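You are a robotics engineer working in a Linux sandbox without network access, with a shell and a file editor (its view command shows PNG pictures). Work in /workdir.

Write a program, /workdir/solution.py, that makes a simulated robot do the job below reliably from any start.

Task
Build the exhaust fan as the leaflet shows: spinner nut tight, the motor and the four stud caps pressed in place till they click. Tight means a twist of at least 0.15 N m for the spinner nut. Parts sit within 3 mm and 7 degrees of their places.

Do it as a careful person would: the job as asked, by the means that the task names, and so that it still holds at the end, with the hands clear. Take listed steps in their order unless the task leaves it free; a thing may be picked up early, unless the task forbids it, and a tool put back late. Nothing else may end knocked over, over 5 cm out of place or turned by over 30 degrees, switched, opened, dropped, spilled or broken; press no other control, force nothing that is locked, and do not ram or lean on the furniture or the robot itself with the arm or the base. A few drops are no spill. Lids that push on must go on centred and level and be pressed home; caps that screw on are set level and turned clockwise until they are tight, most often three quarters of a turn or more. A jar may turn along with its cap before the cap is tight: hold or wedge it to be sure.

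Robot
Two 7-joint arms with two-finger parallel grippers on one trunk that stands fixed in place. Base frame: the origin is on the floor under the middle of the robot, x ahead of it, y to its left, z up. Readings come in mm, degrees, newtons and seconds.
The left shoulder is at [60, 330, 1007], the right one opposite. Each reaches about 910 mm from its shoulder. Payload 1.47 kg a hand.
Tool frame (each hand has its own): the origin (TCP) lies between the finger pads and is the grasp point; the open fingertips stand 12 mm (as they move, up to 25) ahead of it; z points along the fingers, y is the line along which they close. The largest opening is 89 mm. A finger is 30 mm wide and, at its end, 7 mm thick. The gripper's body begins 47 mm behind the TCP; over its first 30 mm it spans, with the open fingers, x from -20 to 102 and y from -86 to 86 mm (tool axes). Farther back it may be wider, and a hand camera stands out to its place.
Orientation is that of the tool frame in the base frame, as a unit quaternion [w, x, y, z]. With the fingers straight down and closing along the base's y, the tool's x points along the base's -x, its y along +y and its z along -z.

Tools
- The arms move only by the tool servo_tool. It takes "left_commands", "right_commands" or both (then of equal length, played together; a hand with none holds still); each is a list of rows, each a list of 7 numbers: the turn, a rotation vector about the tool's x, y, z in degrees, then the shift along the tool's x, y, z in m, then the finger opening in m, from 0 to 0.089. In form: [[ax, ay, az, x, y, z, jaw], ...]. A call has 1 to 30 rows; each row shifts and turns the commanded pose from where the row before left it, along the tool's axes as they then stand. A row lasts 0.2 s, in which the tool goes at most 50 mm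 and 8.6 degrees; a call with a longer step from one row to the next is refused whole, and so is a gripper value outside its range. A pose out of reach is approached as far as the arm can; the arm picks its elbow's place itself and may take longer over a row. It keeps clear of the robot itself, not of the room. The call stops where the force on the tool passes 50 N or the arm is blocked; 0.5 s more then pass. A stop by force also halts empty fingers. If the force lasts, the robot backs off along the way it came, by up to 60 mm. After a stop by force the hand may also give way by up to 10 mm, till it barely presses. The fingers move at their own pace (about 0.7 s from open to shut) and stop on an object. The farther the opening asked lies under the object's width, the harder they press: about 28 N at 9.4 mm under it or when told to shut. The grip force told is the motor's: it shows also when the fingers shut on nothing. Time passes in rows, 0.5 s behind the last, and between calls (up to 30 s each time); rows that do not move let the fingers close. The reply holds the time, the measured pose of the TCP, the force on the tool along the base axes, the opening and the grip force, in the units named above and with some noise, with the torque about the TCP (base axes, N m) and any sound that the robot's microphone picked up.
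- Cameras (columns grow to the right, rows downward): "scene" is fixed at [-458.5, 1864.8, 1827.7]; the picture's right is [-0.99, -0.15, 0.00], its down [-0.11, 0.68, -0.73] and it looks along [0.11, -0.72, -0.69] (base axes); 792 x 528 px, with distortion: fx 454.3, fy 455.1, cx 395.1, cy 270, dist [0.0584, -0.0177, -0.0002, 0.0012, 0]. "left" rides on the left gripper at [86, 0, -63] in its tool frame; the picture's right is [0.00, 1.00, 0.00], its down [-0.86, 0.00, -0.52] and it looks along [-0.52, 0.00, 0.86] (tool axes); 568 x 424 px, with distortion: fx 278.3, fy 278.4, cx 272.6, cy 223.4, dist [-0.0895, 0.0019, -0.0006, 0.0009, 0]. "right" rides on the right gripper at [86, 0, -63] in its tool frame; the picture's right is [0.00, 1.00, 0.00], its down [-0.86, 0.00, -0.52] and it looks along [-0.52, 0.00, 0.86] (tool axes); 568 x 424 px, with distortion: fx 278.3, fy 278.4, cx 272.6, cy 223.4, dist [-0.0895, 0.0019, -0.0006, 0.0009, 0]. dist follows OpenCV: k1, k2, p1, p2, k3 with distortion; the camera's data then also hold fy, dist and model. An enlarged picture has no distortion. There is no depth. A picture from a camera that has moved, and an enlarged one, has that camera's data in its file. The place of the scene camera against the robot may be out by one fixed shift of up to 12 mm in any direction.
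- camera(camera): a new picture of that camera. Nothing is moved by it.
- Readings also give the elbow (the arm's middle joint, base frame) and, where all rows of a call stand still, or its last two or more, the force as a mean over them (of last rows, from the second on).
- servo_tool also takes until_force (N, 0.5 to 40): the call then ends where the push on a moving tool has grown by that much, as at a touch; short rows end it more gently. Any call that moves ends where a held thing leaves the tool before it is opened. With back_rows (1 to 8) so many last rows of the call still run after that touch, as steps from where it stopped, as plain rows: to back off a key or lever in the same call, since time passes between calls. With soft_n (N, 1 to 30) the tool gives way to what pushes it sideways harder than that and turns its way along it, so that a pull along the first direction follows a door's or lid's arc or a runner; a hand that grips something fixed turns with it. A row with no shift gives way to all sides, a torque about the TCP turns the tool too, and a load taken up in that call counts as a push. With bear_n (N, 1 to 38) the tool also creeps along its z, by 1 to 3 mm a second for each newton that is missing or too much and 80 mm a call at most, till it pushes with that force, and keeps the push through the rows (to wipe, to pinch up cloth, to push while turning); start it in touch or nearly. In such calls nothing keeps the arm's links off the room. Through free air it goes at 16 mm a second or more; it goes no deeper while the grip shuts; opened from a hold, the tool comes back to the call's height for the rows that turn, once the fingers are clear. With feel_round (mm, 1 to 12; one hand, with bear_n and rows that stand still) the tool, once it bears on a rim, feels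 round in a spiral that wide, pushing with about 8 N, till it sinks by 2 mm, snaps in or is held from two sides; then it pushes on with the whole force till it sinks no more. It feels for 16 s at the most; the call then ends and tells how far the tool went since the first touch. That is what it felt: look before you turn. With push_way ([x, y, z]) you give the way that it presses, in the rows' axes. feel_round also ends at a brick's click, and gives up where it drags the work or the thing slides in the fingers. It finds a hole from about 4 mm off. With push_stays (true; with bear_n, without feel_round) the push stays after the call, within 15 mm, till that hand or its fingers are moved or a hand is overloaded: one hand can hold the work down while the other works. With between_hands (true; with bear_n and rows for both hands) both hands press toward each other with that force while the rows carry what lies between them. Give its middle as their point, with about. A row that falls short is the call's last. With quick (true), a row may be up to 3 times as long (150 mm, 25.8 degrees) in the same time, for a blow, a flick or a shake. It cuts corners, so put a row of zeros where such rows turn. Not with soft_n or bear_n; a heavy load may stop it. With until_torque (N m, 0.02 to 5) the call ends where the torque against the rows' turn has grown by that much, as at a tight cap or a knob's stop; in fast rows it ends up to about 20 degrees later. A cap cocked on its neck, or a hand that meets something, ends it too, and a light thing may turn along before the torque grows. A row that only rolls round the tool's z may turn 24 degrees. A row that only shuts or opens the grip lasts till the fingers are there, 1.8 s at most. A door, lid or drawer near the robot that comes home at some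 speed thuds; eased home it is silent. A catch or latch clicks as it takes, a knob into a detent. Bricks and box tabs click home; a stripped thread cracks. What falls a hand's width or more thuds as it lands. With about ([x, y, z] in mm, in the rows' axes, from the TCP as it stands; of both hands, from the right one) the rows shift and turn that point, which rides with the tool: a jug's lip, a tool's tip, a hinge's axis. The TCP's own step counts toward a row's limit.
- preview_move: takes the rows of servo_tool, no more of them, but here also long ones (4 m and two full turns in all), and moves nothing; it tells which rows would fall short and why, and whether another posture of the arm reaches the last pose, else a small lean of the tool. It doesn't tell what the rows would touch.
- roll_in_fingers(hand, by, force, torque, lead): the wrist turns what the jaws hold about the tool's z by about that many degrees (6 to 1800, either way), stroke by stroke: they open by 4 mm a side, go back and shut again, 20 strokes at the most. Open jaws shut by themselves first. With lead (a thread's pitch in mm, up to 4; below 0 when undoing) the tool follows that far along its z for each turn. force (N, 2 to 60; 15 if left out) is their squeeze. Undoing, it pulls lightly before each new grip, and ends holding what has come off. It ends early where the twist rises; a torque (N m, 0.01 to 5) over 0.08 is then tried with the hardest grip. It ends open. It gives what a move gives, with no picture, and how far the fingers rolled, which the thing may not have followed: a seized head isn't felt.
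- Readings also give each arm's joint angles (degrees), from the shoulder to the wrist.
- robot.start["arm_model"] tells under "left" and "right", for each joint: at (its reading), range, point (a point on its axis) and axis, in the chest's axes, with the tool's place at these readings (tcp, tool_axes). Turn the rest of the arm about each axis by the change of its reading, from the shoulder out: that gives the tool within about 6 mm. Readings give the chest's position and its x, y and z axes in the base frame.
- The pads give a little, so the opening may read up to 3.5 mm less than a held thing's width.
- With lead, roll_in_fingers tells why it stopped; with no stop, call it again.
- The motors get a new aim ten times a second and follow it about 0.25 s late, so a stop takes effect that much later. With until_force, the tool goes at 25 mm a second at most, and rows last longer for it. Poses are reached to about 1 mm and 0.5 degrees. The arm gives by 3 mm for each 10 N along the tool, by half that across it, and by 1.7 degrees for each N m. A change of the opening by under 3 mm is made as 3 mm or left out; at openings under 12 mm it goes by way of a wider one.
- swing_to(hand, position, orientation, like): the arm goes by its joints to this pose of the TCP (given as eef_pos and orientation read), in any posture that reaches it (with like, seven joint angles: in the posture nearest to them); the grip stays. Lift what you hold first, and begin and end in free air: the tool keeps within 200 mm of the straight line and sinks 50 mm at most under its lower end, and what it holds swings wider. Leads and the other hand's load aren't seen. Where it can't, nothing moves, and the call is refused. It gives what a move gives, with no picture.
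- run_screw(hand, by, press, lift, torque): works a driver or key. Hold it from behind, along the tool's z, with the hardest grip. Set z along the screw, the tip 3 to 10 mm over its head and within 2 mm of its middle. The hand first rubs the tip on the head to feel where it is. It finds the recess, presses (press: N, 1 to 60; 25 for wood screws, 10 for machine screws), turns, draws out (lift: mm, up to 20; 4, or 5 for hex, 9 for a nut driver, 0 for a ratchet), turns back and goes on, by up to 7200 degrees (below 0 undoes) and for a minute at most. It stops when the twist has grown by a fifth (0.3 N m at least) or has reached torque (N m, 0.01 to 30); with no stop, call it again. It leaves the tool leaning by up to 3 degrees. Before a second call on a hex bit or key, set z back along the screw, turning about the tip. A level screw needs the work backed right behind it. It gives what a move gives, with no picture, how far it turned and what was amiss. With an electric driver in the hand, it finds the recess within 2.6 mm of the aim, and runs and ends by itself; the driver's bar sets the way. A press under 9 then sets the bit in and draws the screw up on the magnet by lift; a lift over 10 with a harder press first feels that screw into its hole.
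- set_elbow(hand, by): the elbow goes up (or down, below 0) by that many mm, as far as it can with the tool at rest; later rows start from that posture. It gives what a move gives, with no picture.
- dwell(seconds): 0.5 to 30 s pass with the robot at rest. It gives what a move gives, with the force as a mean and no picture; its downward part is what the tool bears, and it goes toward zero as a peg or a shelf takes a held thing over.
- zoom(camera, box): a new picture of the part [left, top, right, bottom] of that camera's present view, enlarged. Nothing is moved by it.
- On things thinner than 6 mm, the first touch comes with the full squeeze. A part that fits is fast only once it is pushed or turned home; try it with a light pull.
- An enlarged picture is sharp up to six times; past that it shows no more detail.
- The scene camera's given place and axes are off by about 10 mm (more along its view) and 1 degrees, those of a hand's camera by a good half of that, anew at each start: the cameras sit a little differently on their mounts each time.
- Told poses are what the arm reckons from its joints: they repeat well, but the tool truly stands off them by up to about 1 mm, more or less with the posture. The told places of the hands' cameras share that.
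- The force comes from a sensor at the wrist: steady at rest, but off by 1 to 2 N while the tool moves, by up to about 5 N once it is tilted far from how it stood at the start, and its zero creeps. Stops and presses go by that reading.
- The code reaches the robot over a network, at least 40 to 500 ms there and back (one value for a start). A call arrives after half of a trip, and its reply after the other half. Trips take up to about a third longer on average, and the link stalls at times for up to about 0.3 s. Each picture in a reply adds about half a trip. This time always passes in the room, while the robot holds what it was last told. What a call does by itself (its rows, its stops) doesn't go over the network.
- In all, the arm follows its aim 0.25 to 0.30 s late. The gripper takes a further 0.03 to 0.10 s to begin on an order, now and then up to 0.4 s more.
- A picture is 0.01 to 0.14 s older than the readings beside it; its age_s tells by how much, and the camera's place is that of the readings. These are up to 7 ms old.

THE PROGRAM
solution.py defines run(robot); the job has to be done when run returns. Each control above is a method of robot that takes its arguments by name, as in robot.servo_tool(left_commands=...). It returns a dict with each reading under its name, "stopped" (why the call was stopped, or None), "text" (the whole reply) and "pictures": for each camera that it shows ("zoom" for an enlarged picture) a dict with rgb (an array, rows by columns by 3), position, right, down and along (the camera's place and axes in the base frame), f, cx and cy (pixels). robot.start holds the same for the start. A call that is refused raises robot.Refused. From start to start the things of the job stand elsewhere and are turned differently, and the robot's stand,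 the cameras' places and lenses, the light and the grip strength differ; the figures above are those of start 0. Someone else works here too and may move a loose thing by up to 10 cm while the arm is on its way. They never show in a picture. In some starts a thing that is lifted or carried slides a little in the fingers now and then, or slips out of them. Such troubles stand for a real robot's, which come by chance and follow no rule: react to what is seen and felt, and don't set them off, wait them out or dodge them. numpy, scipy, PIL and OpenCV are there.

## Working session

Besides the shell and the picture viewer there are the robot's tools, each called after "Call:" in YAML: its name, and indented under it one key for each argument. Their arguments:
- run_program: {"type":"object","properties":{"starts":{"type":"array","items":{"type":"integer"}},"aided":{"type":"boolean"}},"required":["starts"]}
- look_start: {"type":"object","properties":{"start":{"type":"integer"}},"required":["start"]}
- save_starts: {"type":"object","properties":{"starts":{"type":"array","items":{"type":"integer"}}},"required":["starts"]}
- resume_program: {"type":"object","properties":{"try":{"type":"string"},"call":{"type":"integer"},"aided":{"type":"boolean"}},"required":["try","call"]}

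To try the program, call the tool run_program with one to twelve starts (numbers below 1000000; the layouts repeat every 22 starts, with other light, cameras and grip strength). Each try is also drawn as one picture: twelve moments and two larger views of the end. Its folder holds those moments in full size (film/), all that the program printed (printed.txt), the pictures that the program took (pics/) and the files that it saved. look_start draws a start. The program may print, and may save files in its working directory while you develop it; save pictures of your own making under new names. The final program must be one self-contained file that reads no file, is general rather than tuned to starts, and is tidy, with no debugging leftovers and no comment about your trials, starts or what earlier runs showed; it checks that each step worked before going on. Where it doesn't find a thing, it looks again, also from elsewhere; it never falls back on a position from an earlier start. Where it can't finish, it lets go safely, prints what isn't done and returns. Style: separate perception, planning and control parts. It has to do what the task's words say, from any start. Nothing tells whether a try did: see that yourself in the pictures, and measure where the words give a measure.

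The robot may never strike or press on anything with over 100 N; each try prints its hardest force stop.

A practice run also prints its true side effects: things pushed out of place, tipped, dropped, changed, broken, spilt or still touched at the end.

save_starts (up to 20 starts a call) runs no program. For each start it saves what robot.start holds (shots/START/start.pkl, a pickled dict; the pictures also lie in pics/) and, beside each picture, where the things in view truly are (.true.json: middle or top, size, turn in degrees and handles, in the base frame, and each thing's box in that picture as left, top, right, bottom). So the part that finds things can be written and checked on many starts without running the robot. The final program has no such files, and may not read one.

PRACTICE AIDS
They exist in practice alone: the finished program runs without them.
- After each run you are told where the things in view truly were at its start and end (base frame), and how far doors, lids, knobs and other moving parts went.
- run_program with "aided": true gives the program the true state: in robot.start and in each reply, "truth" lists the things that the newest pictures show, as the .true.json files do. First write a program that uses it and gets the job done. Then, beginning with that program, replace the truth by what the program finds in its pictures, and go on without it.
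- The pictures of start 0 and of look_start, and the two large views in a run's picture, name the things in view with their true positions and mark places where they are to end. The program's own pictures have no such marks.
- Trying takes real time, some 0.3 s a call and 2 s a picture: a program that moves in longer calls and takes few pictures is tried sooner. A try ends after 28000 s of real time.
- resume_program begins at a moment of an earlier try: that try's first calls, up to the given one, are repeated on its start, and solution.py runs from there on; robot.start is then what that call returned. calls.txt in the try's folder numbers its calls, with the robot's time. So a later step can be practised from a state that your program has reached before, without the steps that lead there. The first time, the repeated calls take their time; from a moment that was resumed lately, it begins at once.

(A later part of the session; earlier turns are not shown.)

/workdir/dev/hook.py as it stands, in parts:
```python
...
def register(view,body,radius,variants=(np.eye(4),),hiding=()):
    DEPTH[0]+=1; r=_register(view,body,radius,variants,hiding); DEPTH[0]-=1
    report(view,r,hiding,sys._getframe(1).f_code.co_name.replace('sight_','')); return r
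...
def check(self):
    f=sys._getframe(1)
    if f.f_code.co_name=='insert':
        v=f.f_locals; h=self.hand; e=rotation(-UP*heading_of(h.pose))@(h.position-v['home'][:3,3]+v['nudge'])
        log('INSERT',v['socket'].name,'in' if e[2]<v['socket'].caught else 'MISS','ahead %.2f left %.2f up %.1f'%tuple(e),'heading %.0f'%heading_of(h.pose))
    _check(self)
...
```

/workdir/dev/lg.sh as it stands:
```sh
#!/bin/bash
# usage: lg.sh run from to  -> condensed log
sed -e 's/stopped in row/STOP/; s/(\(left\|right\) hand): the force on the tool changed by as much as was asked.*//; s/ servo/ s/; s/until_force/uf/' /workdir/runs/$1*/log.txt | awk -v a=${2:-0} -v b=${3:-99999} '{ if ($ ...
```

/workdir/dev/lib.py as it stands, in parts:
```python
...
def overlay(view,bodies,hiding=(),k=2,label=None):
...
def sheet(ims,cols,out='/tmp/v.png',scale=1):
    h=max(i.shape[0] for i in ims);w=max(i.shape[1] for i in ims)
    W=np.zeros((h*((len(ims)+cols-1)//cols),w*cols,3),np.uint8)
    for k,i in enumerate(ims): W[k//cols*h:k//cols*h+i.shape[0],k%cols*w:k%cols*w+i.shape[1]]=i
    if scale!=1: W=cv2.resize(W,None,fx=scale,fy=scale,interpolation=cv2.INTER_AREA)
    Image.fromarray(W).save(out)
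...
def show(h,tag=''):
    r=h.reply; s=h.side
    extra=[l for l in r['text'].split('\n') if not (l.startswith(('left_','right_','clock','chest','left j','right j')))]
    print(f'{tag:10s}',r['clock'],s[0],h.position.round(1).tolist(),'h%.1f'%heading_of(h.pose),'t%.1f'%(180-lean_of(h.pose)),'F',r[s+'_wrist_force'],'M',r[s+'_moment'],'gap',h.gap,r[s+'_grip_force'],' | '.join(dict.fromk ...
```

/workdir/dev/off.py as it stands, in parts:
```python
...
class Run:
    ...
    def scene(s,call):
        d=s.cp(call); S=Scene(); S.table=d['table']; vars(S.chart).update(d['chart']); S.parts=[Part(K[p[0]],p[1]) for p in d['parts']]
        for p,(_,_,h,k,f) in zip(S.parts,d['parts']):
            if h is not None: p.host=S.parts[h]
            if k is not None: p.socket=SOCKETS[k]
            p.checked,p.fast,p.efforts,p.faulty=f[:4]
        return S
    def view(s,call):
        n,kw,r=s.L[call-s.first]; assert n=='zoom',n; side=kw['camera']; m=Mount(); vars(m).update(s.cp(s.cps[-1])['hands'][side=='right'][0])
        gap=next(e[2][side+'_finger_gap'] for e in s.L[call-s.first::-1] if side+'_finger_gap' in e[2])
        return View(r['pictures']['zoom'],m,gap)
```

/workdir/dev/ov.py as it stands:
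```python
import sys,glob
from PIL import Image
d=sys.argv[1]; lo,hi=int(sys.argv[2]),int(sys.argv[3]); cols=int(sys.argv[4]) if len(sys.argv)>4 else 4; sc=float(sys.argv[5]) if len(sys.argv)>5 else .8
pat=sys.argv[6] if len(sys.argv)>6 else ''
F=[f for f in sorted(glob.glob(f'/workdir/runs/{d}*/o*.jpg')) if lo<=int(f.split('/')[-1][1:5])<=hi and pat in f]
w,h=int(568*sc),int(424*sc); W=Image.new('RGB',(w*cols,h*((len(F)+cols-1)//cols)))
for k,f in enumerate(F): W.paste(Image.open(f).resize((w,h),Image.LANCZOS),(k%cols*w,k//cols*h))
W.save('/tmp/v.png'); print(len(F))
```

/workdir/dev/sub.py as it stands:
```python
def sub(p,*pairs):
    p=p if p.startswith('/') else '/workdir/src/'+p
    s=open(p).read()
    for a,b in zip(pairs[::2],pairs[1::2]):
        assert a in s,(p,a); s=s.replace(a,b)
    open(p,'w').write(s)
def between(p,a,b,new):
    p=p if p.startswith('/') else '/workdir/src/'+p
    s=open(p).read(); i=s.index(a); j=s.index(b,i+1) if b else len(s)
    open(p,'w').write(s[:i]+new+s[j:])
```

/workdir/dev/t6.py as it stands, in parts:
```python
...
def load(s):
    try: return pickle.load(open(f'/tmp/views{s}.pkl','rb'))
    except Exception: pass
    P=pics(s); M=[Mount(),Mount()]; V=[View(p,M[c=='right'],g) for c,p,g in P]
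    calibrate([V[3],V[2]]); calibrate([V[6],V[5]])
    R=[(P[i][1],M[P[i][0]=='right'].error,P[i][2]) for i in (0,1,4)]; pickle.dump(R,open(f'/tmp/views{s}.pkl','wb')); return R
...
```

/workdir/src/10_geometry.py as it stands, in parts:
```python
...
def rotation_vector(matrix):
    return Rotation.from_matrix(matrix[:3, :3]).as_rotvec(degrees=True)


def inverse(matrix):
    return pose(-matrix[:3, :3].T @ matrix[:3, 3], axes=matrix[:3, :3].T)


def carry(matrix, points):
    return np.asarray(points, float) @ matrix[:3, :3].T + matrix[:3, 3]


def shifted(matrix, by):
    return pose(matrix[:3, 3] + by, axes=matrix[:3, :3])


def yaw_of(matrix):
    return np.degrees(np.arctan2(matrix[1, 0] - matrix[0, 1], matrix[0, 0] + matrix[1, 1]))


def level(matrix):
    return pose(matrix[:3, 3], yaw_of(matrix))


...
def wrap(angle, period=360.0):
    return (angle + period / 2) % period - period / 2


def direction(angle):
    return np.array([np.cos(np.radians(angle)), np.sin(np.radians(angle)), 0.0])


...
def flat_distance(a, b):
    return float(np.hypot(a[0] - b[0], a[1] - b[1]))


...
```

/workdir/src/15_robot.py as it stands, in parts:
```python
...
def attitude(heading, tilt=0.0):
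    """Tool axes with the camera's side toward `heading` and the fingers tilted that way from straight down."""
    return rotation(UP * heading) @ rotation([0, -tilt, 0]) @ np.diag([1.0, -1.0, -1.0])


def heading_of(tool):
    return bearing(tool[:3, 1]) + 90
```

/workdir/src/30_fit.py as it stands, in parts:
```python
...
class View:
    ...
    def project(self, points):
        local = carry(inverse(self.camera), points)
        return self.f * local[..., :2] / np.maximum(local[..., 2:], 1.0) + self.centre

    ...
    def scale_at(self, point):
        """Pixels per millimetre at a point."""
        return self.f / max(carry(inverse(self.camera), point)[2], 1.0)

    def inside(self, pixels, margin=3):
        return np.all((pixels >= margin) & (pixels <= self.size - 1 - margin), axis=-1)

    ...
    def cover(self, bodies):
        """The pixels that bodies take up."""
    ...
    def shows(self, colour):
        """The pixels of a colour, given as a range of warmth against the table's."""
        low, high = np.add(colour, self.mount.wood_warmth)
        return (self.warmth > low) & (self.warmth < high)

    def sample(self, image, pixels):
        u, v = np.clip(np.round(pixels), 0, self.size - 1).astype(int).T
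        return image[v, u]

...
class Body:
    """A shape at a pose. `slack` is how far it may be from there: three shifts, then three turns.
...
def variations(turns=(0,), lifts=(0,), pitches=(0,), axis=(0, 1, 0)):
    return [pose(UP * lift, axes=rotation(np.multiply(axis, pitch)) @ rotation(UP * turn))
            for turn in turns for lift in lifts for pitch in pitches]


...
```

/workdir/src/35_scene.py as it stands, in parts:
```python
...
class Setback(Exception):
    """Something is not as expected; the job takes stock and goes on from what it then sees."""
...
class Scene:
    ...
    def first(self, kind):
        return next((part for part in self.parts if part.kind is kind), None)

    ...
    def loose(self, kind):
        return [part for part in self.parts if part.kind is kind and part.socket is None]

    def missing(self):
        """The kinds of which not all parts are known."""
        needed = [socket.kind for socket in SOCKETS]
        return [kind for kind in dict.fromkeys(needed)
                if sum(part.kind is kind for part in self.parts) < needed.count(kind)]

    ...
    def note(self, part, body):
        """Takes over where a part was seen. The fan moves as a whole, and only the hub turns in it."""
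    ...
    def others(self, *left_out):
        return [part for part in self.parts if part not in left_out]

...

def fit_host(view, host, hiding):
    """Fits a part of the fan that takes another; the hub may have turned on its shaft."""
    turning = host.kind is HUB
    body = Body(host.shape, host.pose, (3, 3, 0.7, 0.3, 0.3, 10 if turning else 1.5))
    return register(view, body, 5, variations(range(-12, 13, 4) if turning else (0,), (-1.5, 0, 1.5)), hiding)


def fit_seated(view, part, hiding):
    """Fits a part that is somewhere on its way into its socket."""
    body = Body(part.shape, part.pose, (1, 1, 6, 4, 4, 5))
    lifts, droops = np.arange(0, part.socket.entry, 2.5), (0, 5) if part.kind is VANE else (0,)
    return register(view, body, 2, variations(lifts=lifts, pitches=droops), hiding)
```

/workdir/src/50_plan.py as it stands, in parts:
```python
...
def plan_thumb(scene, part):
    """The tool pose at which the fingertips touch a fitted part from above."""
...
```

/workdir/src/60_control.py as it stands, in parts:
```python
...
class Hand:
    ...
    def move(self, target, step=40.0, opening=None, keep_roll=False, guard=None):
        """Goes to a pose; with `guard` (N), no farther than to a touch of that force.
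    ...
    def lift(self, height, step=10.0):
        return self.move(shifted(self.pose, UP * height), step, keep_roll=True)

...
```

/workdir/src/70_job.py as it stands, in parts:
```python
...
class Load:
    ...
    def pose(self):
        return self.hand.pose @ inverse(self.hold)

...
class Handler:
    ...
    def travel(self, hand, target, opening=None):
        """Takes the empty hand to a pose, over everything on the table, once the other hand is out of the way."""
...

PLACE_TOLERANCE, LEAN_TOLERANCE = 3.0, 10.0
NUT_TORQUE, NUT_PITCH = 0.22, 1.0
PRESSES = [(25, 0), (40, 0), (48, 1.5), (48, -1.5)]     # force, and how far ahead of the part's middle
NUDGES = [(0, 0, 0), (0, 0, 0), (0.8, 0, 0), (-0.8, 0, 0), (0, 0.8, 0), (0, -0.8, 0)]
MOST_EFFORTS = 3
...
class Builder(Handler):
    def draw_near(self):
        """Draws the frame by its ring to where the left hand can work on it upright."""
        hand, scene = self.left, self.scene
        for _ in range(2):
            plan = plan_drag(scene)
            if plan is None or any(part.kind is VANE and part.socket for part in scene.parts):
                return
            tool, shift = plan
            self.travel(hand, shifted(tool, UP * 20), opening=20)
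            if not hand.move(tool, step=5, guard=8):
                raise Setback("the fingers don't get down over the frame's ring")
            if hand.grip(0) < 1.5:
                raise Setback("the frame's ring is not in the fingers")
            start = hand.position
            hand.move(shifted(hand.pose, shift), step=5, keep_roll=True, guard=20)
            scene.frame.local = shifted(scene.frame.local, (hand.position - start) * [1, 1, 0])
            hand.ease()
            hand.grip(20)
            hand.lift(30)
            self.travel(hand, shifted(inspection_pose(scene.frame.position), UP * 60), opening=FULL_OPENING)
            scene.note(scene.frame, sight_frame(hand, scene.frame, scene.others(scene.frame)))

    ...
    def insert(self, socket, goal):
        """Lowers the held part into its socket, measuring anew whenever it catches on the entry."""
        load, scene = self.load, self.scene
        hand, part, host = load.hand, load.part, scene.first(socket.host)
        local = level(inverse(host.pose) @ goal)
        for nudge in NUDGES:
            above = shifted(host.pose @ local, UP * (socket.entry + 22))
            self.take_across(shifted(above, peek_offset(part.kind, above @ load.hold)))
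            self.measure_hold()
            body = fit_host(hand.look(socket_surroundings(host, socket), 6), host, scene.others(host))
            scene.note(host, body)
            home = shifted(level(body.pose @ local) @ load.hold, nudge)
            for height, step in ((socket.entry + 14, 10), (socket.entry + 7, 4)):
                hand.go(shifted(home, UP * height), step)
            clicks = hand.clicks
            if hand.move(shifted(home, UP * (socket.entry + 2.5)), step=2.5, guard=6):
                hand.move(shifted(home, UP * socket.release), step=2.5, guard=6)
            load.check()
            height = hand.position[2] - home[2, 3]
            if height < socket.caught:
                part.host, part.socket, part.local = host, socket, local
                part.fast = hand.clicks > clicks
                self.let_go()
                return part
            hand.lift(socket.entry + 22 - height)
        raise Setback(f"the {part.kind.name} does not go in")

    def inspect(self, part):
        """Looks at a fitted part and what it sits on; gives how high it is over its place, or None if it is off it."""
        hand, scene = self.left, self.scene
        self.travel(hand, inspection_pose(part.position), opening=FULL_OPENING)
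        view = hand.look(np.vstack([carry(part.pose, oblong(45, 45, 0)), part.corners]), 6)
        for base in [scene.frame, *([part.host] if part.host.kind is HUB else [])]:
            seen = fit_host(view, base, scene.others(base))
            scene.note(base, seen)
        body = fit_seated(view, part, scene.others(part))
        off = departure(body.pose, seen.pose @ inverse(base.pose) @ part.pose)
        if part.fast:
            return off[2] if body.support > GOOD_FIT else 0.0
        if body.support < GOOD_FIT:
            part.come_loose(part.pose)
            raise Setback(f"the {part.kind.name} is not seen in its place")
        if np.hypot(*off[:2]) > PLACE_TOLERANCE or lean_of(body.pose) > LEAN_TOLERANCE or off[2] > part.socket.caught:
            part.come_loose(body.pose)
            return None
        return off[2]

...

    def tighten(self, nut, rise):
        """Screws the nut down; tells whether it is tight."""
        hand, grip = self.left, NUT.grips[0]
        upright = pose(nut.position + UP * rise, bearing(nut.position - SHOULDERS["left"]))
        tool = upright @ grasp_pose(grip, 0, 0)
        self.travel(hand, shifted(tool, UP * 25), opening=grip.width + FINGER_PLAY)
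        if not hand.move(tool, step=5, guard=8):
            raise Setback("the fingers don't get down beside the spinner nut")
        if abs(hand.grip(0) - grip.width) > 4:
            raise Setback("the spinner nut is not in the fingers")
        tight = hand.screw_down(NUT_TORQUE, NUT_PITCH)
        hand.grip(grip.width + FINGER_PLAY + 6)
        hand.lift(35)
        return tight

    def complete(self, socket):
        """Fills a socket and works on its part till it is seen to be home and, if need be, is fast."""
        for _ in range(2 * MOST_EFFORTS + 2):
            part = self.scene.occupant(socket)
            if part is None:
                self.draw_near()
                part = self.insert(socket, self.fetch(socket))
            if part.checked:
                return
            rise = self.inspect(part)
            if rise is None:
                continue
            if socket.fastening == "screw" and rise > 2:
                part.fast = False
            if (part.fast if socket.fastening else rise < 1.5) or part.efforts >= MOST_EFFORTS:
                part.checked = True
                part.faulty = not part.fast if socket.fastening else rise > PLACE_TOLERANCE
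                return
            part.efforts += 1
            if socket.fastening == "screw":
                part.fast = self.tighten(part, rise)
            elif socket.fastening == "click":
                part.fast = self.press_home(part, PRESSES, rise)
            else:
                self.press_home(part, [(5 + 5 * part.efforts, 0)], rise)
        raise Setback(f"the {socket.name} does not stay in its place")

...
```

View /workdir/runs/025_start2/film.png

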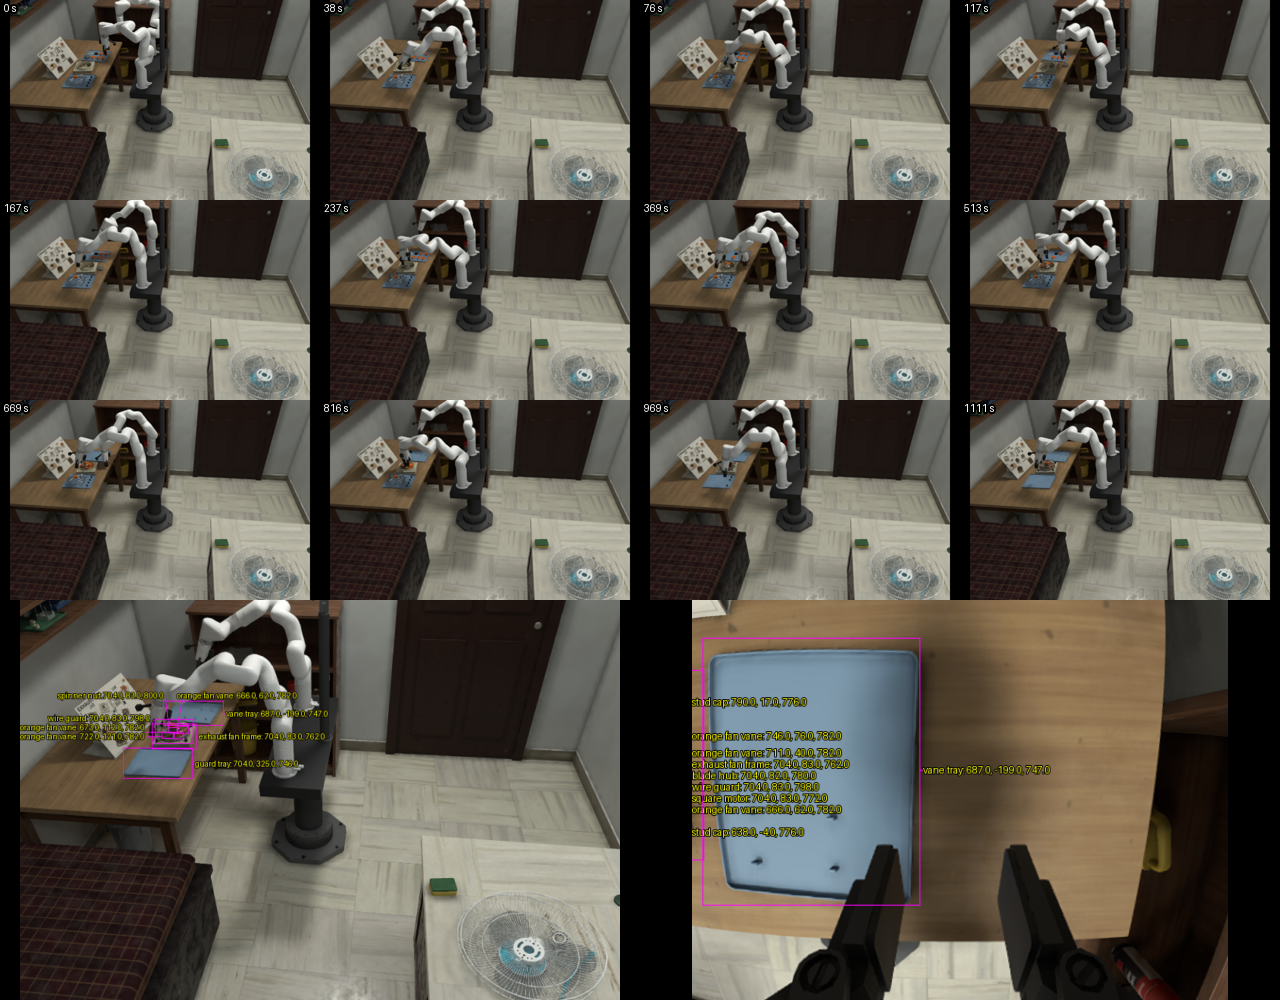

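```bash
cd /workdir; for s in 1 2 3; do echo; echo start $s; awk '{ if ($1 ~ /^[0-9]+$/) n=$1; if ($1=="CHECKPOINT") printf "| %s%s ",$2,$3; if ($1=="SEE" && $3=="hub" && $2 ~ /^fit/) printf "%s ",$9; if ($1=="SEE" && $3=="frame" && n>100 && !f) {f=1; printf "(frame %s) ",$9} }' runs/025_start$s/log.txt; done; echo; W=230 dev/lg.sh 025_start3 375 403 all | grep -v "^CHECK"
```

```text
start 1
| survey18 | motor52 | hub101 (frame -100.9) -100.5 | vane1 -100.5 -101.5 | vane2 -101.4 -101.4 | vane3 -101.4 -102.9 | vane4 -103.2 -104.6 | vane5 -104.5 -111.0 | spinnernut -107.5 -99.2 -100.5 -99.9 | guard404 | studcap | studcap | survey471 | studcap | studcap | studcap 
start 2
| survey17 | motor50 | survey88 | motor133 (frame -81.8) | hub166 -81.4 | vane1 -81.5 -81.2 -81.1 | vane2 -80.6 -81.6 -82.1 | vane3 -82.6 -79.8 -79.6 | vane4 -80.1 -79.7 | vane5 -79.0 -84.2 | spinnernut -92.0 -90.8 -94.3 | guard485 | studcap | studcap | studcap | studcap 
start 3
| survey18 | motor53 | hub101 (frame -88.0) -87.8 | vane1 -87.9 -91.9 -94.0 -94.4 | vane2 -94.3 -94.1 | vane3 -94.1 -96.0 | vane4 -96.4 -97.1 | vane5 -96.9 -94.8 | spinnernut -97.8 -95.3 -96.1 | guard403 | studcap | studcap | studcap | studcap 
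 375  556.4 l s 9  [515.7, 4.8, 851.6] h-30.3 t0.1 F [0.3, -0.6, -0.4] M [0.1, 0.03, -0.01] g 27.6 
 376  558.7 l s 8  [677.2, 92.4, 851.8] h-20.1 t0.4 F [0.1, -0.7, -0.2] M [0.11, 0.01, -0.01] g 27.6 
       SEE held nut 0.75 [678.21, 91.52, 821.2] yaw -49.8 lean 0.2 d [-0.7, -0.1, -0.4, -0.0, -0.1, -0.0]
       SEE fit_host hub 0.80 [705.92, 82.01, 769.12] yaw -97.8 lean 0.1 d [-0.1, 0.2, -0.3, -0.0, -0.1, -3.0]
 379  561.8 l s 4  [704.5, 83.1, 843.4] h-23.0 t0.1 F [0.0, -0.5, -0.2] M [0.08, 0.0, -0.01] g 27.6 
 380  563.0 l s 2  [705.8, 83.3, 839.1] h-23.0 t0.6 F [0.1, -0.3, -0.2] M [0.06, 0.0, -0.01] g 27.6 
 381  564.3 l s 3 {'uf': 6} [704.4, 82.9, 833.1] h-23.4 t0.6 F [0.4, -0.4, -0.5] M [0.07, 0.05, -0.01] g 27.6 
 382  565.9 l s 4 {'uf': 6} [704.5, 83.3, 826.8] h-23.4 t0.5 F [-0.2, -0.2, 0.6] M [0.06, 0.02, -0.02] g 27.6 STOP 4 
INSERT spinner nut in ahead -0.63 left 0.06 up 6.3 heading -23
 383  567.0 l s 1  [704.5, 83.3, 826.8] h-23.4 t0.5 F [0.6, -0.6, 0.1] M [0.09, 0.07, -0.02] g 39.6 
 384  568.2 l s 2  [705.1, 83.1, 846.8] h-23.4 t0.5 F [0.1, -0.6, -0.2] M [0.1, 0.01, -0.02] g 39.6 
 385  569.2 l s 1  [705.2, 82.4, 870.5] h-23.4 t0.5 F [0.3, -0.2, -0.4] M [0.04, 0.03, -0.04] g 39.6 
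 386  570.7 l s 1  [707.2, 82.6, 873.4] h-20.7 t0.1 F [0.6, -0.6, -0.3] M [0.09, 0.08, -0.02] g 88.3 
       SEE fit_host frame 0.93 [706.2, 81.77, 740.76] yaw -87.9 lean 0.3 d [0.3, -0.2, 0.3, -0.1, -0.3, 0.0]
       SEE fit_host hub 0.64 [704.88, 81.07, 769.81] yaw -95.3 lean 0.0 d [-1.3, -0.7, 0.1, 0.0, -0.0, 2.5]
       SEE fit_seated nut 0.87 [705.27, 82.16, 796.64] yaw -50.6 lean 0.2 d [0.4, 1.1, 5.9, 0.2, 0.1, -0.3]
INSPECTED spinner nut 5.8
 388  573.8 l s 1  [704.1, 81.8, 871.6] h-21.2 t0.0 F [0.5, -0.4, -0.1] M [0.07, 0.05, -0.01] g 38.9 
 389  575.0 l s 2  [703.2, 83.0, 851.0] h-21.1 t0.0 F [0.3, -0.3, 0.2] M [0.05, 0.04, -0.02] g 38.9 
 390  577.0 l s 6 {'uf': 8} [704.5, 81.5, 825.9] h-20.7 t0.0 F [0.6, -0.6, 0.1] M [0.1, 0.08, -0.02] g 38.9 
 391  578.1 l s 1  [705.2, 82.6, 826.7] h-20.6 t0.1 F [1.2, 1.7, 1.4] M [0.13, 0.0, 0.0] g 27.1 
 392  579.4 l s 3 {'bear_n': 3} [705.2, 82.6, 826.7] h-20.6 t0.1 F [0.7, 2.2, 3.0] M [0.1, 0.07, 0.0] g 27.1 
 393  582.0 l s 9 {'bear_n': 4, 'until_torque': 0.1} [704.6, 82.2, 826.3] h249.2 t0.2 F [1.2, 1.9, 2.7] M [0.12, 0.12, -0.01] g 27.1 
 394  583.4 l s 3 {'bear_n': 1} [704.6, 82.2, 826.3] h249.2 t0.2 F [1.1, 1.8, 1.9] M [0.13, 0.04, -0.02] g 27.1 
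 395  632.5 l roll_ 0 {'by': 720, 'force': 20, 'torque': 0.22, 'lead': 1.0} [704.7, 84.0, 824.5] h248.7 t0.1 F [0.3, -0.7, -0.3] M [0.1, 0.05, -0.02] g 41.2 fingers rolled: 720.0 | strokes: 5
 396  681.4 l roll_ 0 {'by': 720, 'force': 20, 'torque': 0.22, 'lead': 1.0} [704.3, 83.2, 823.4] h248.4 t0.7 F [0.2, -0.6, -0.1] M [0.09, 0.04, -0.02] g 41.2 fingers rolled: 720.0 | strokes: 5
 397  736.4 l roll_ 0 {'by': 720, 'force': 20, 'torque': 0.22, 'lead': 1.0} [704.2, 83.7, 822.7] h-35.2 t1.3 F [0.3, -0.6, -0.2] M [0.1, 0.04, -0.02] g 41.2 fingers rolled: 623.0 | strokes: 6 | stopped: the twist at the wrist rose
 398  737.3 l s 1  [704.2, 83.7, 822.7] h-35.2 t1.3 F [0.2, -0.6, -0.5] M [0.1, 0.03, -0.02] g 45.1 
 399  738.8 l s 4  [703.9, 83.7, 857.7] h-35.2 t1.4 F [0.3, -0.7, -0.3] M [0.1, 0.04, -0.02] g 45.6 
 400  739.8 l s 1  [703.8, 83.4, 869.8] h-35.2 t1.3 F [0.2, -0.8, -0.4] M [0.13, 0.04, -0.01] g 45.1 
 401  741.4 l s 2  [705.1, 81.5, 872.9] h-21.6 t0.3 F [0.3, -0.8, -0.4] M [0.12, 0.04, -0.02] g 88.3 
       SEE fit_host frame 0.94 [706.41, 82.54, 740.64] yaw -88.0 lean 0.3 d [1.5, 1.5, -0.1, -0.0, -0.3, -0.0]
       SEE fit_host hub 0.76 [706.01, 82.49, 769.36] yaw -96.1 lean 0.0 d [-0.4, -0.0, -0.3, 0.0, 0.0, -0.8]
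       SEE fit_seated nut 0.82 [705.94, 82.75, 791.1] yaw -51.5 lean 0.2 d [-0.1, 0.3, 0.5, 0.1, -0.1, -0.5]
INSPECTED spinner nut 0.7
 403  744.3 l s 1  [705.1, 81.5, 873.0] h-21.6 t0.3 F [0.1, -0.6, -0.4] M [0.09, 0.02, -0.02] g 88.3 
PICK left guard [724. 324. 744.] lean 0 cost 0.4 tilt 5 50.5 0.0
```

View /workdir/start0/pics/000_scene.png

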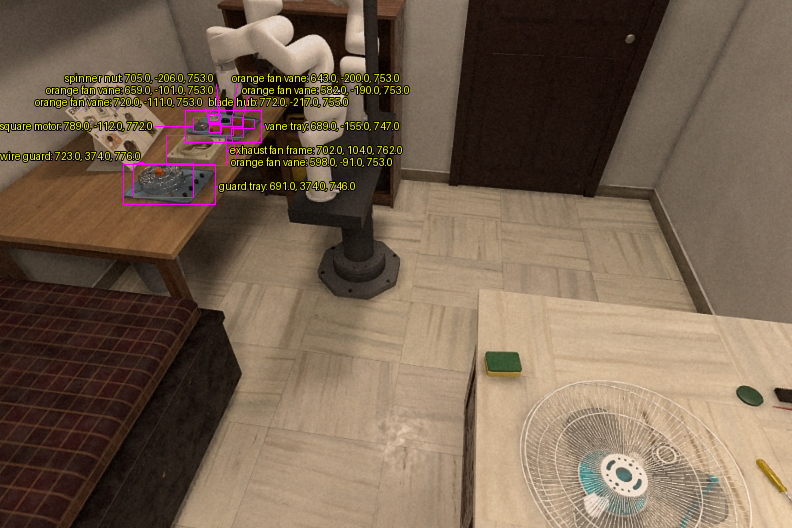

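```bash
cd /workdir; python dev/ov.py 025_start2 200 490 5 0.65 fit_host_hub
```

```text
16
```

View /tmp/v.png

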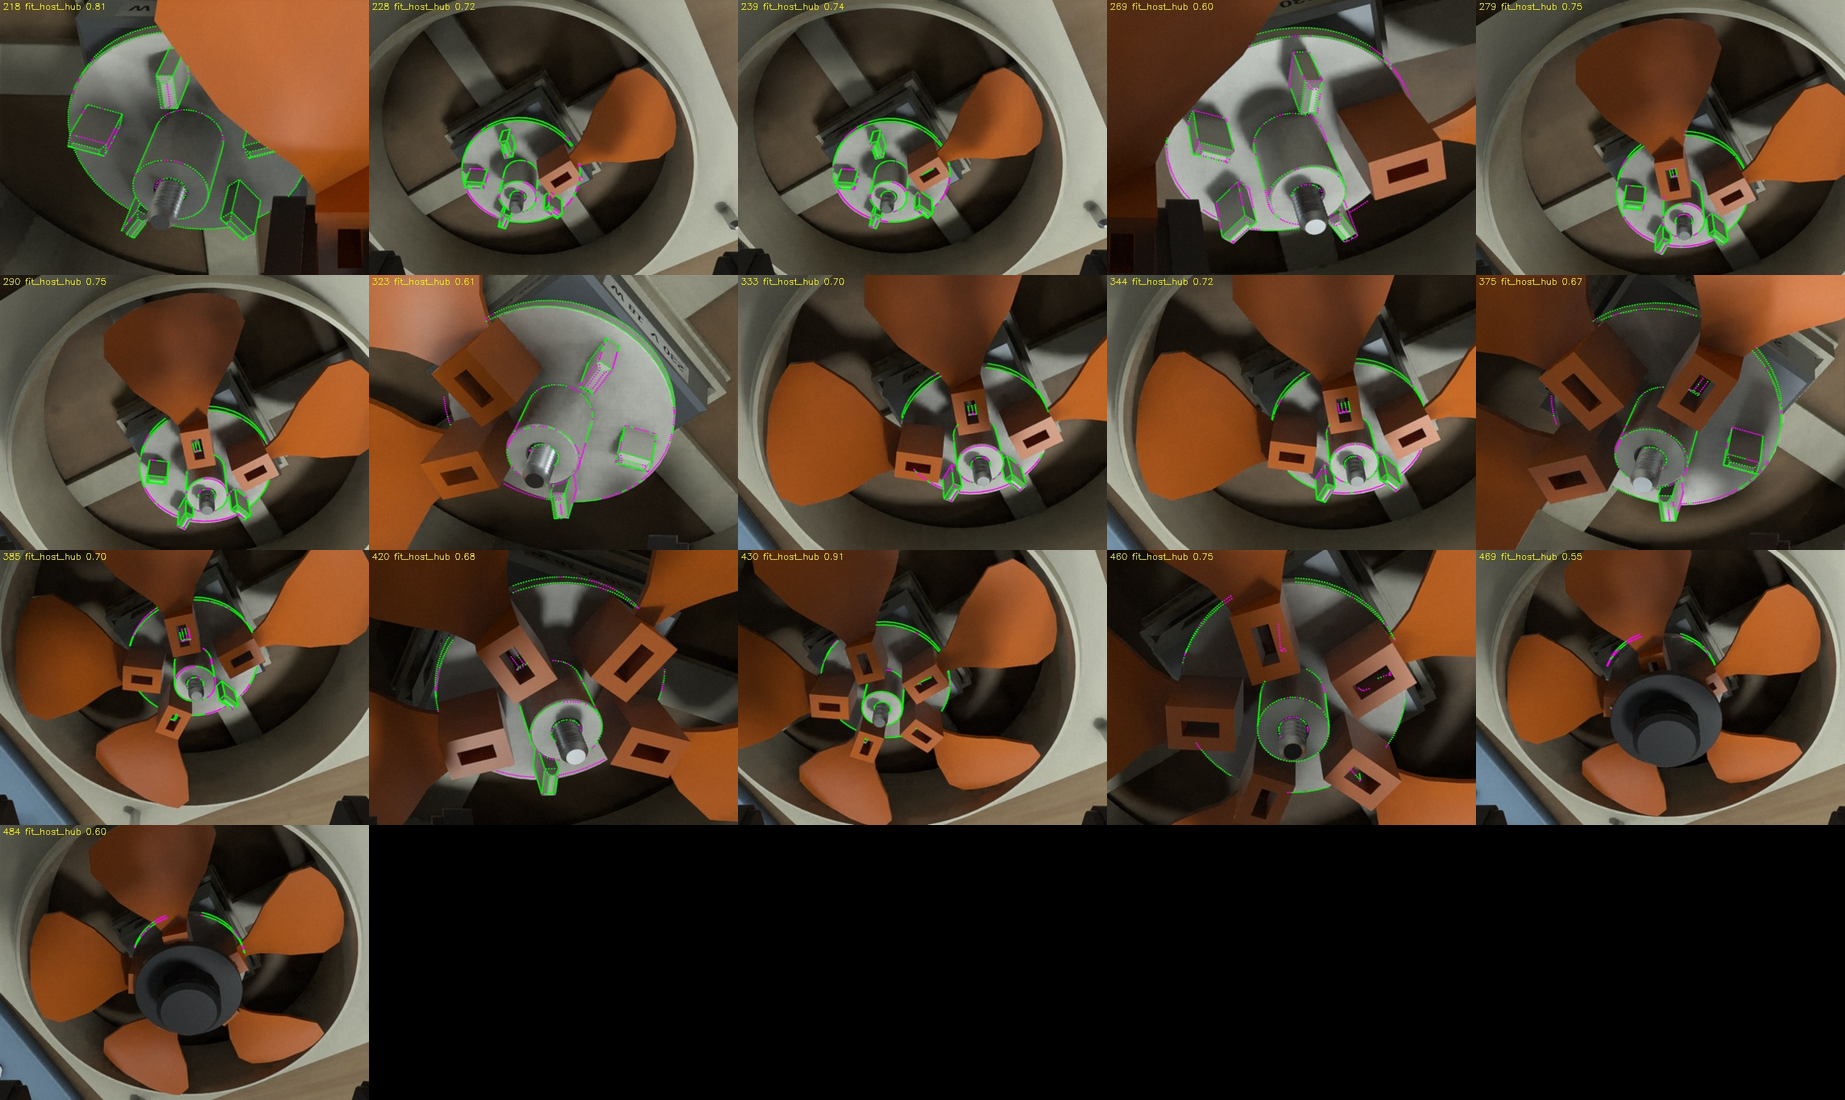

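```bash
cd /workdir; cat > /tmp/a.py <<'E'
import sys; sys.path.insert(0,'/workdir/dev')
from off import *
import re
ims=[]
for run in ('025_start2','025_start3'):
  R=Run(run); n=0; prev=None
  for f in sorted(glob.glob(R.dir+'/o*fit_host_hub.jpg')):
    c=int(f.split('/')[-1][1:5]); v=R.view(c)
    if v.scale_at(np.array([704,83,770]))<4.5: continue
    cp=max(x for x in R.cps if x<c); S=R.scene(cp); hub=S.first(HUB)
    out=[]
    for sl in (0.3,1.5):
        b=Body(HUB.shape,hub.pose,(3,3,.7,sl,sl,10)); b=register(v,b,5,variations(range(-12,13,4),(-1.5,0,1.5)),[p for p in S.others(hub) if p.socket])
        out.append(f'{b.support:.2f} {b.pose[:3,3]} top{carry(b.pose,UP*22)} lean{rotation_vector(b.pose[:3,:3]@level(b.pose)[:3,:3].T)[:2]} {yaw_of(b.pose):.1f}')
        if c in(269,323,375): ims.append(overlay(v,[b],[p for p in S.others(hub) if p.socket],k=1))
    print(c,*out,sep=' | ')
sheet(ims,3,scale=1)
E
python /tmp/a.py
```

```text
218 | 0.62 [701.23  79.45 768.95] top[701.26  79.48 790.95] lean[-0.09  0.06] -81.5 | 0.63 [701.22  79.4  768.99] top[701.26  79.48 790.99] lean[-0.2  0.1] -81.5
269 | 0.54 [701.55  79.93 769.66] top[701.57  79.89 791.66] lean[0.1  0.05] -80.6 | 0.77 [701.35  80.5  769.24] top[701.49  79.51 791.22] lean[2.57 0.37] -81.2
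323 | 0.61 [700.59  79.91 769.67] top[700.62  79.89 791.67] lean[0.05 0.08] -82.6 | 0.83 [700.46  80.39 769.  ] top[701.11  79.69 790.97] lean[1.84 1.71] -82.2
375 | 0.67 [701.29  79.77 769.56] top[701.33  79.78 791.56] lean[-0.01  0.1 ] -80.1 | 0.82 [700.81  79.85 769.17] top[701.65  79.99 791.15] lean[-0.37  2.19] -79.6
420 | 0.68 [701.51  80.61 769.42] top[701.57  80.63 791.42] lean[-0.03  0.14] -79.0 | 0.83 [701.1   80.36 769.18] top[701.87  80.74 791.16] lean[-0.98  2.01] -79.4
460 | 0.75 [701.4   80.07 768.98] top[701.4   80.06 790.98] lean[ 0.03 -0.01] -92.0 | 0.75 [701.4   80.08 768.98] top[701.4   80.04 790.98] lean[ 0.08 -0.  ] -91.9
153 | 0.70 [705.25  81.78 769.18] top[705.25  81.79 791.18] lean[-0.05 -0.01] -87.9 | 0.70 [705.25  81.76 769.19] top[705.25  81.8  791.19] lean[-0.08 -0.02] -87.9
163 | 0.70 [705.1   81.88 768.9 ] top[705.09  81.9  790.9 ] lean[-0.06 -0.01] -91.9 | 0.70 [705.1   81.86 768.9 ] top[705.09  81.91 790.9 ] lean[-0.13 -0.03] -91.9
214 | 0.51 [705.48  82.1  769.67] top[705.46  82.08 791.67] lean[ 0.05 -0.05] -94.3 | 0.69 [705.58  82.47 769.35] top[705.32  81.65 791.33] lean[ 2.15 -0.66] -94.6
255 | 0.67 [705.83  82.39 769.87] top[705.85  82.36 791.87] lean[0.06 0.07] -94.1 | 0.79 [705.63  82.85 769.61] top[706.05  82.08 791.59] lean[2.01 1.07] -94.0
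297 | 0.69 [705.53  82.12 769.66] top[705.57  82.09 791.66] lean[0.06 0.11] -96.4 | 0.87 [705.07  82.45 769.39] top[705.86  81.88 791.37] lean[1.49 2.07] -96.3
337 | 0.78 [705.61  82.17 769.22] top[705.69  82.15 791.22] lean[0.04 0.19] -96.9 | 0.88 [705.27  82.05 769.14] top[706.01  82.27 791.12] lean[-0.57  1.94] -97.1
378 | 0.80 [705.92  82.01 769.12] top[705.89  82.02 791.12] lean[-0.02 -0.07] -97.8 | 0.81 [705.93  82.01 769.13] top[705.87  82.03 791.13] lean[-0.05 -0.16] -97.7
```

View /tmp/v.png

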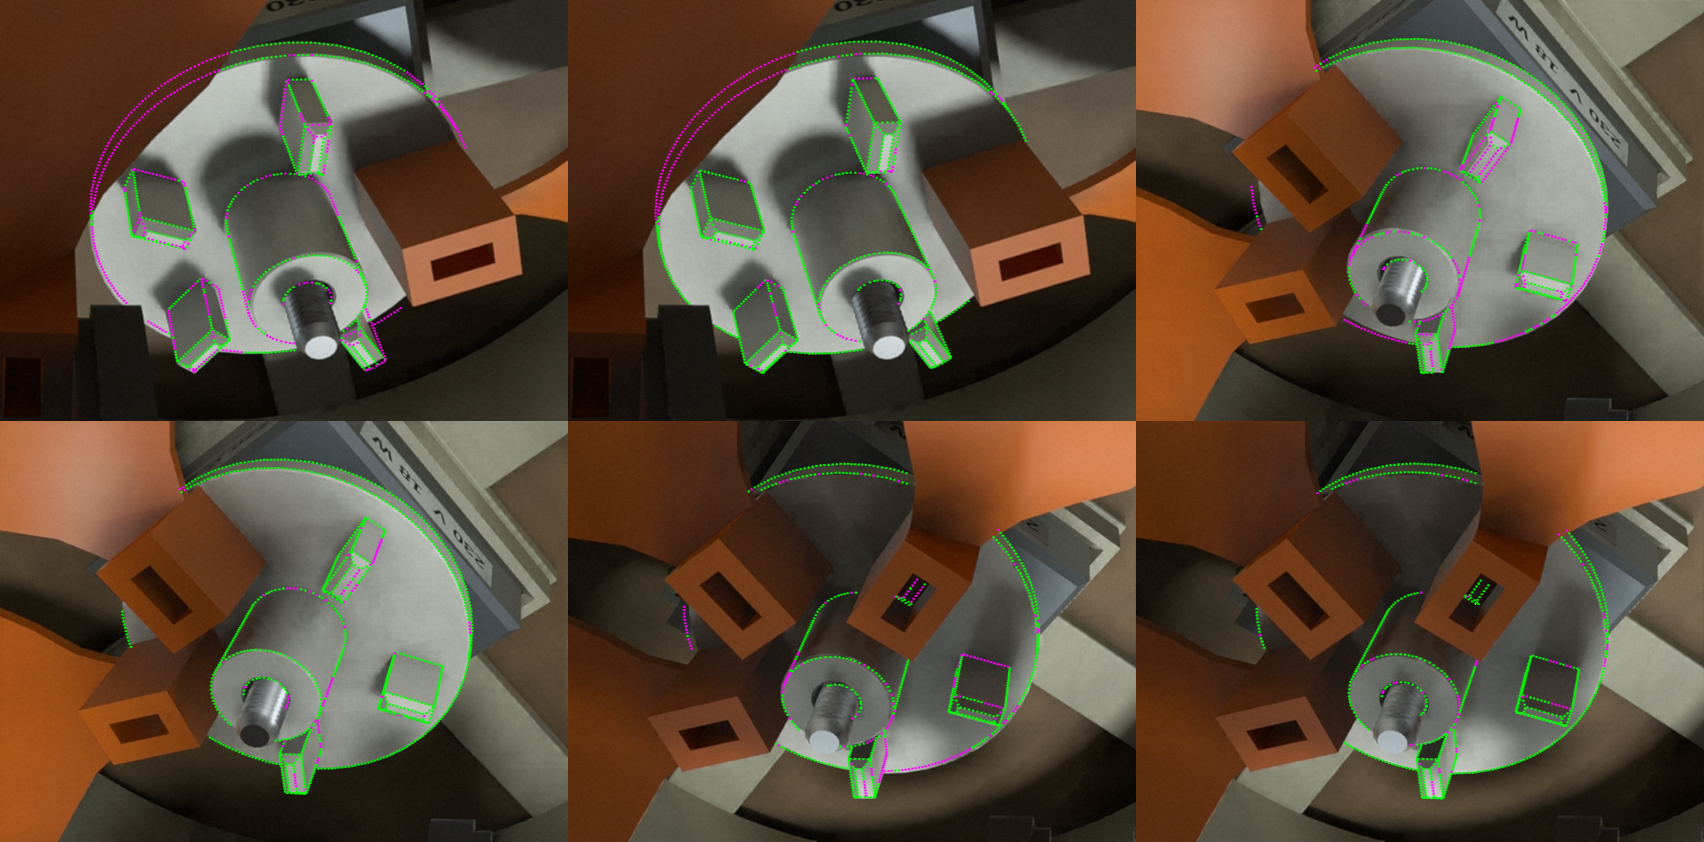

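```bash
cd /workdir; python - <<'E'
import sys; sys.path.insert(0,'dev')
from sub import *
between('35_scene.py','def fit_host(','def fit_seated','''def turn_of_vanes(view, scene):
    """How far the hub has turned from its known pose, by where its vanes show."""
    hub, vanes = scene.first(HUB), scene.fitted(VANE)
    clear = view.cover([*scene.loose(VANE), *scene.loose(NUT), *view.fingers]) == 0
    points = np.vstack([carry(vane.local, VANE.shape.cloud) for vane in vanes])
    orange, turns, shares = view.shows(ORANGE), np.arange(-36, 36, 0.5), []
    for turn in turns:
        pixels = view.project(carry(hub.pose @ pose(yaw=turn), points))
        seen = view.inside(pixels) & view.sample(clear, pixels)
        shares.append(view.sample(orange, pixels)[seen].sum() / (seen.sum() + 5))
    return turns[np.convolve(shares, np.hanning(13), "same").argmax()]


def fit_host(view, host, scene):
    """Fits a part of the fan that takes another; the hub may have turned and tipped on its shaft."""
    tip, twist, turns = 0.3, 1.5, (0,)
    if host.kind is HUB:
        tip, twist, turns = 1.5, 10, range(-32, 37, 4)
        if scene.fitted(VANE):
            host.local = host.local @ pose(yaw=turn_of_vanes(view, scene))
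            twist, turns = (4, (-4, 0, 4)) if scene.loose(VANE) else (0.1, (0,))
    body = Body(host.shape, host.pose, (3, 3, 0.7, tip, tip, twist))
    return register(view, body, 5, variations(turns, (-1.5, 0, 1.5)), scene.others(host))


''')
sub('35_scene.py','''    def missing(self):''','''    def fitted(self, kind):
        return [part for part in self.parts if part.kind is kind and part.socket]

    def missing(self):''')
sub('70_job.py','''host, scene.others(host))
            scene.note(host, body)
            home = shifted(level(body.pose @ local) @ load.hold, nudge)
''','''host, scene)
            scene.note(host, body)
            mouth = level(body.pose @ shifted(local, UP * socket.entry))
            home = shifted(mouth @ load.hold, attitude(heading_of(hand.pose)) @ nudge - UP * socket.entry)
''','''if part.host.kind is HUB else [])]:
            seen = fit_host(view, base, scene.others(base))''','''if part.kind is VANE else [])]:
            seen = fit_host(view, base, scene)''',
'any(part.kind is VANE and part.socket for part in scene.parts)','scene.fitted(VANE)',
'''    def tighten(self''','''    def turn_hub_back(self):
        """Turns the hub, with the fingertips on a vane, back to the way it faced when it was put on."""
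        hand, scene, hub = self.left, self.scene, self.scene.first(HUB)
        for _ in range(2):
            turn = -wrap(yaw_of(hub.local), HUB.symmetry)
            if abs(turn) < HUB_PLAY:
                return
            vane = min(scene.fitted(VANE), key=lambda part: flat_distance(part.position, SHOULDERS["left"]))
            tool = plan_thumb(scene, vane)
            self.travel(hand, shifted(tool, UP * 14), opening=0)
            hand.move(shifted(tool, -UP * 3), step=2.5, guard=3)
            hand.move(hub.pose @ pose(-UP, turn) @ inverse(hub.pose) @ hand.pose, step=1, keep_roll=True, guard=10)
            hand.lift(35)
            if self.inspect(vane) is None:
                raise Setback("a vane has come off its tab")

    def tighten(self''',
'''                self.draw_near()
''','''                self.draw_near()
                if socket.kind is NUT:
                    self.turn_hub_back()
''',
'PLACE_TOLERANCE, LEAN_TOLERANCE = 3.0, 10.0\n','PLACE_TOLERANCE, LEAN_TOLERANCE = 3.0, 10.0\nHUB_PLAY = 2.5\n',
'NUDGES = [(0, 0, 0), (0, 0, 0), (0.8, 0, 0), (-0.8, 0, 0), (0, 0.8, 0), (0, -0.8, 0)]','NUDGES = [np.zeros(3)] * 2 + [0.8 * direction(angle) for angle in (180, 0, 120, 300, 240, 60)]')
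sub('/workdir/dev/hook.py',"@(h.position-v['home'][:3,3]+v['nudge'])","@(h.position-v['home'][:3,3])+v['nudge']*[1,-1,1]")
E
cat > /tmp/a.py <<'E'
import sys; sys.path.insert(0,'/workdir/dev')
from off import *
for run in ('025_start1','025_start2','025_start3'):
  R=Run(run); o=[]
  for f in sorted(glob.glob(R.dir+'/o*fit_host_hub.jpg')):
    c=int(f.split('/')[-1][1:5]); v=R.view(c)
    cp=max(x for x in R.cps if x<c); S=R.scene(cp); hub=S.first(HUB)
    if not S.fitted(VANE): continue
    t=turn_of_vanes(v,S); o.append('%d:%s%.1f'%(c,'*'*(v.scale_at(hub.position)>4.5),yaw_of(hub.pose)+t))
  print(*o)
E
python /tmp/a.py
```

```text
Traceback (most recent call last):
  File "/tmp/a.py", line 9, in <module>
    t=turn_of_vanes(v,S); o.append('%d:%s%.1f'%(c,'*'*(v.scale_at(hub.position)>4.5),yaw_of(hub.pose)+t))
                                                  ~~~^^~~~~~~~~~~~~~~~~~~~~~~~~~~~~~
TypeError: can't multiply sequence by non-int of type 'numpy.bool'
```

```bash
cd /workdir; sed -i "s/'\*'\*(v.scale_at(hub.position)>4.5)/'*'*int(v.scale_at(hub.position)>4.5)/" /tmp/a.py; python /tmp/a.py
```

```text
205:*-103.5 215:-99.5 245:*-101.4 255:-102.9 287:*-104.4 297:-104.9 328:*-104.6 338:-107.6 370:*-107.0 378:*-107.0 388:-107.5 403:-107.5
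269:*-79.6 279:-80.1 290:-81.1 323:*-84.6 333:-79.6 344:-78.6 375:*-81.1 385:-79.6 420:*-78.7 430:-79.7 460:*-79.7 469:-79.7 484:-80.2
214:*-100.4 224:-92.9 255:*-94.1 265:-95.6 297:*-97.5 307:-97.5 337:*-96.6 347:-97.1 378:*-97.3 387:-97.8 402:-97.8
```

```bash
cd /workdir; sed -i 's/(4, (-4, 0, 4)) if scene.loose(VANE)/(6, range(-8, 9, 4)) if len(scene.fitted(VANE)) < 5/' src/35_scene.py; python -c "
import sys; sys.path.insert(0,'dev'); import lib"
```

```text
(no output)
```

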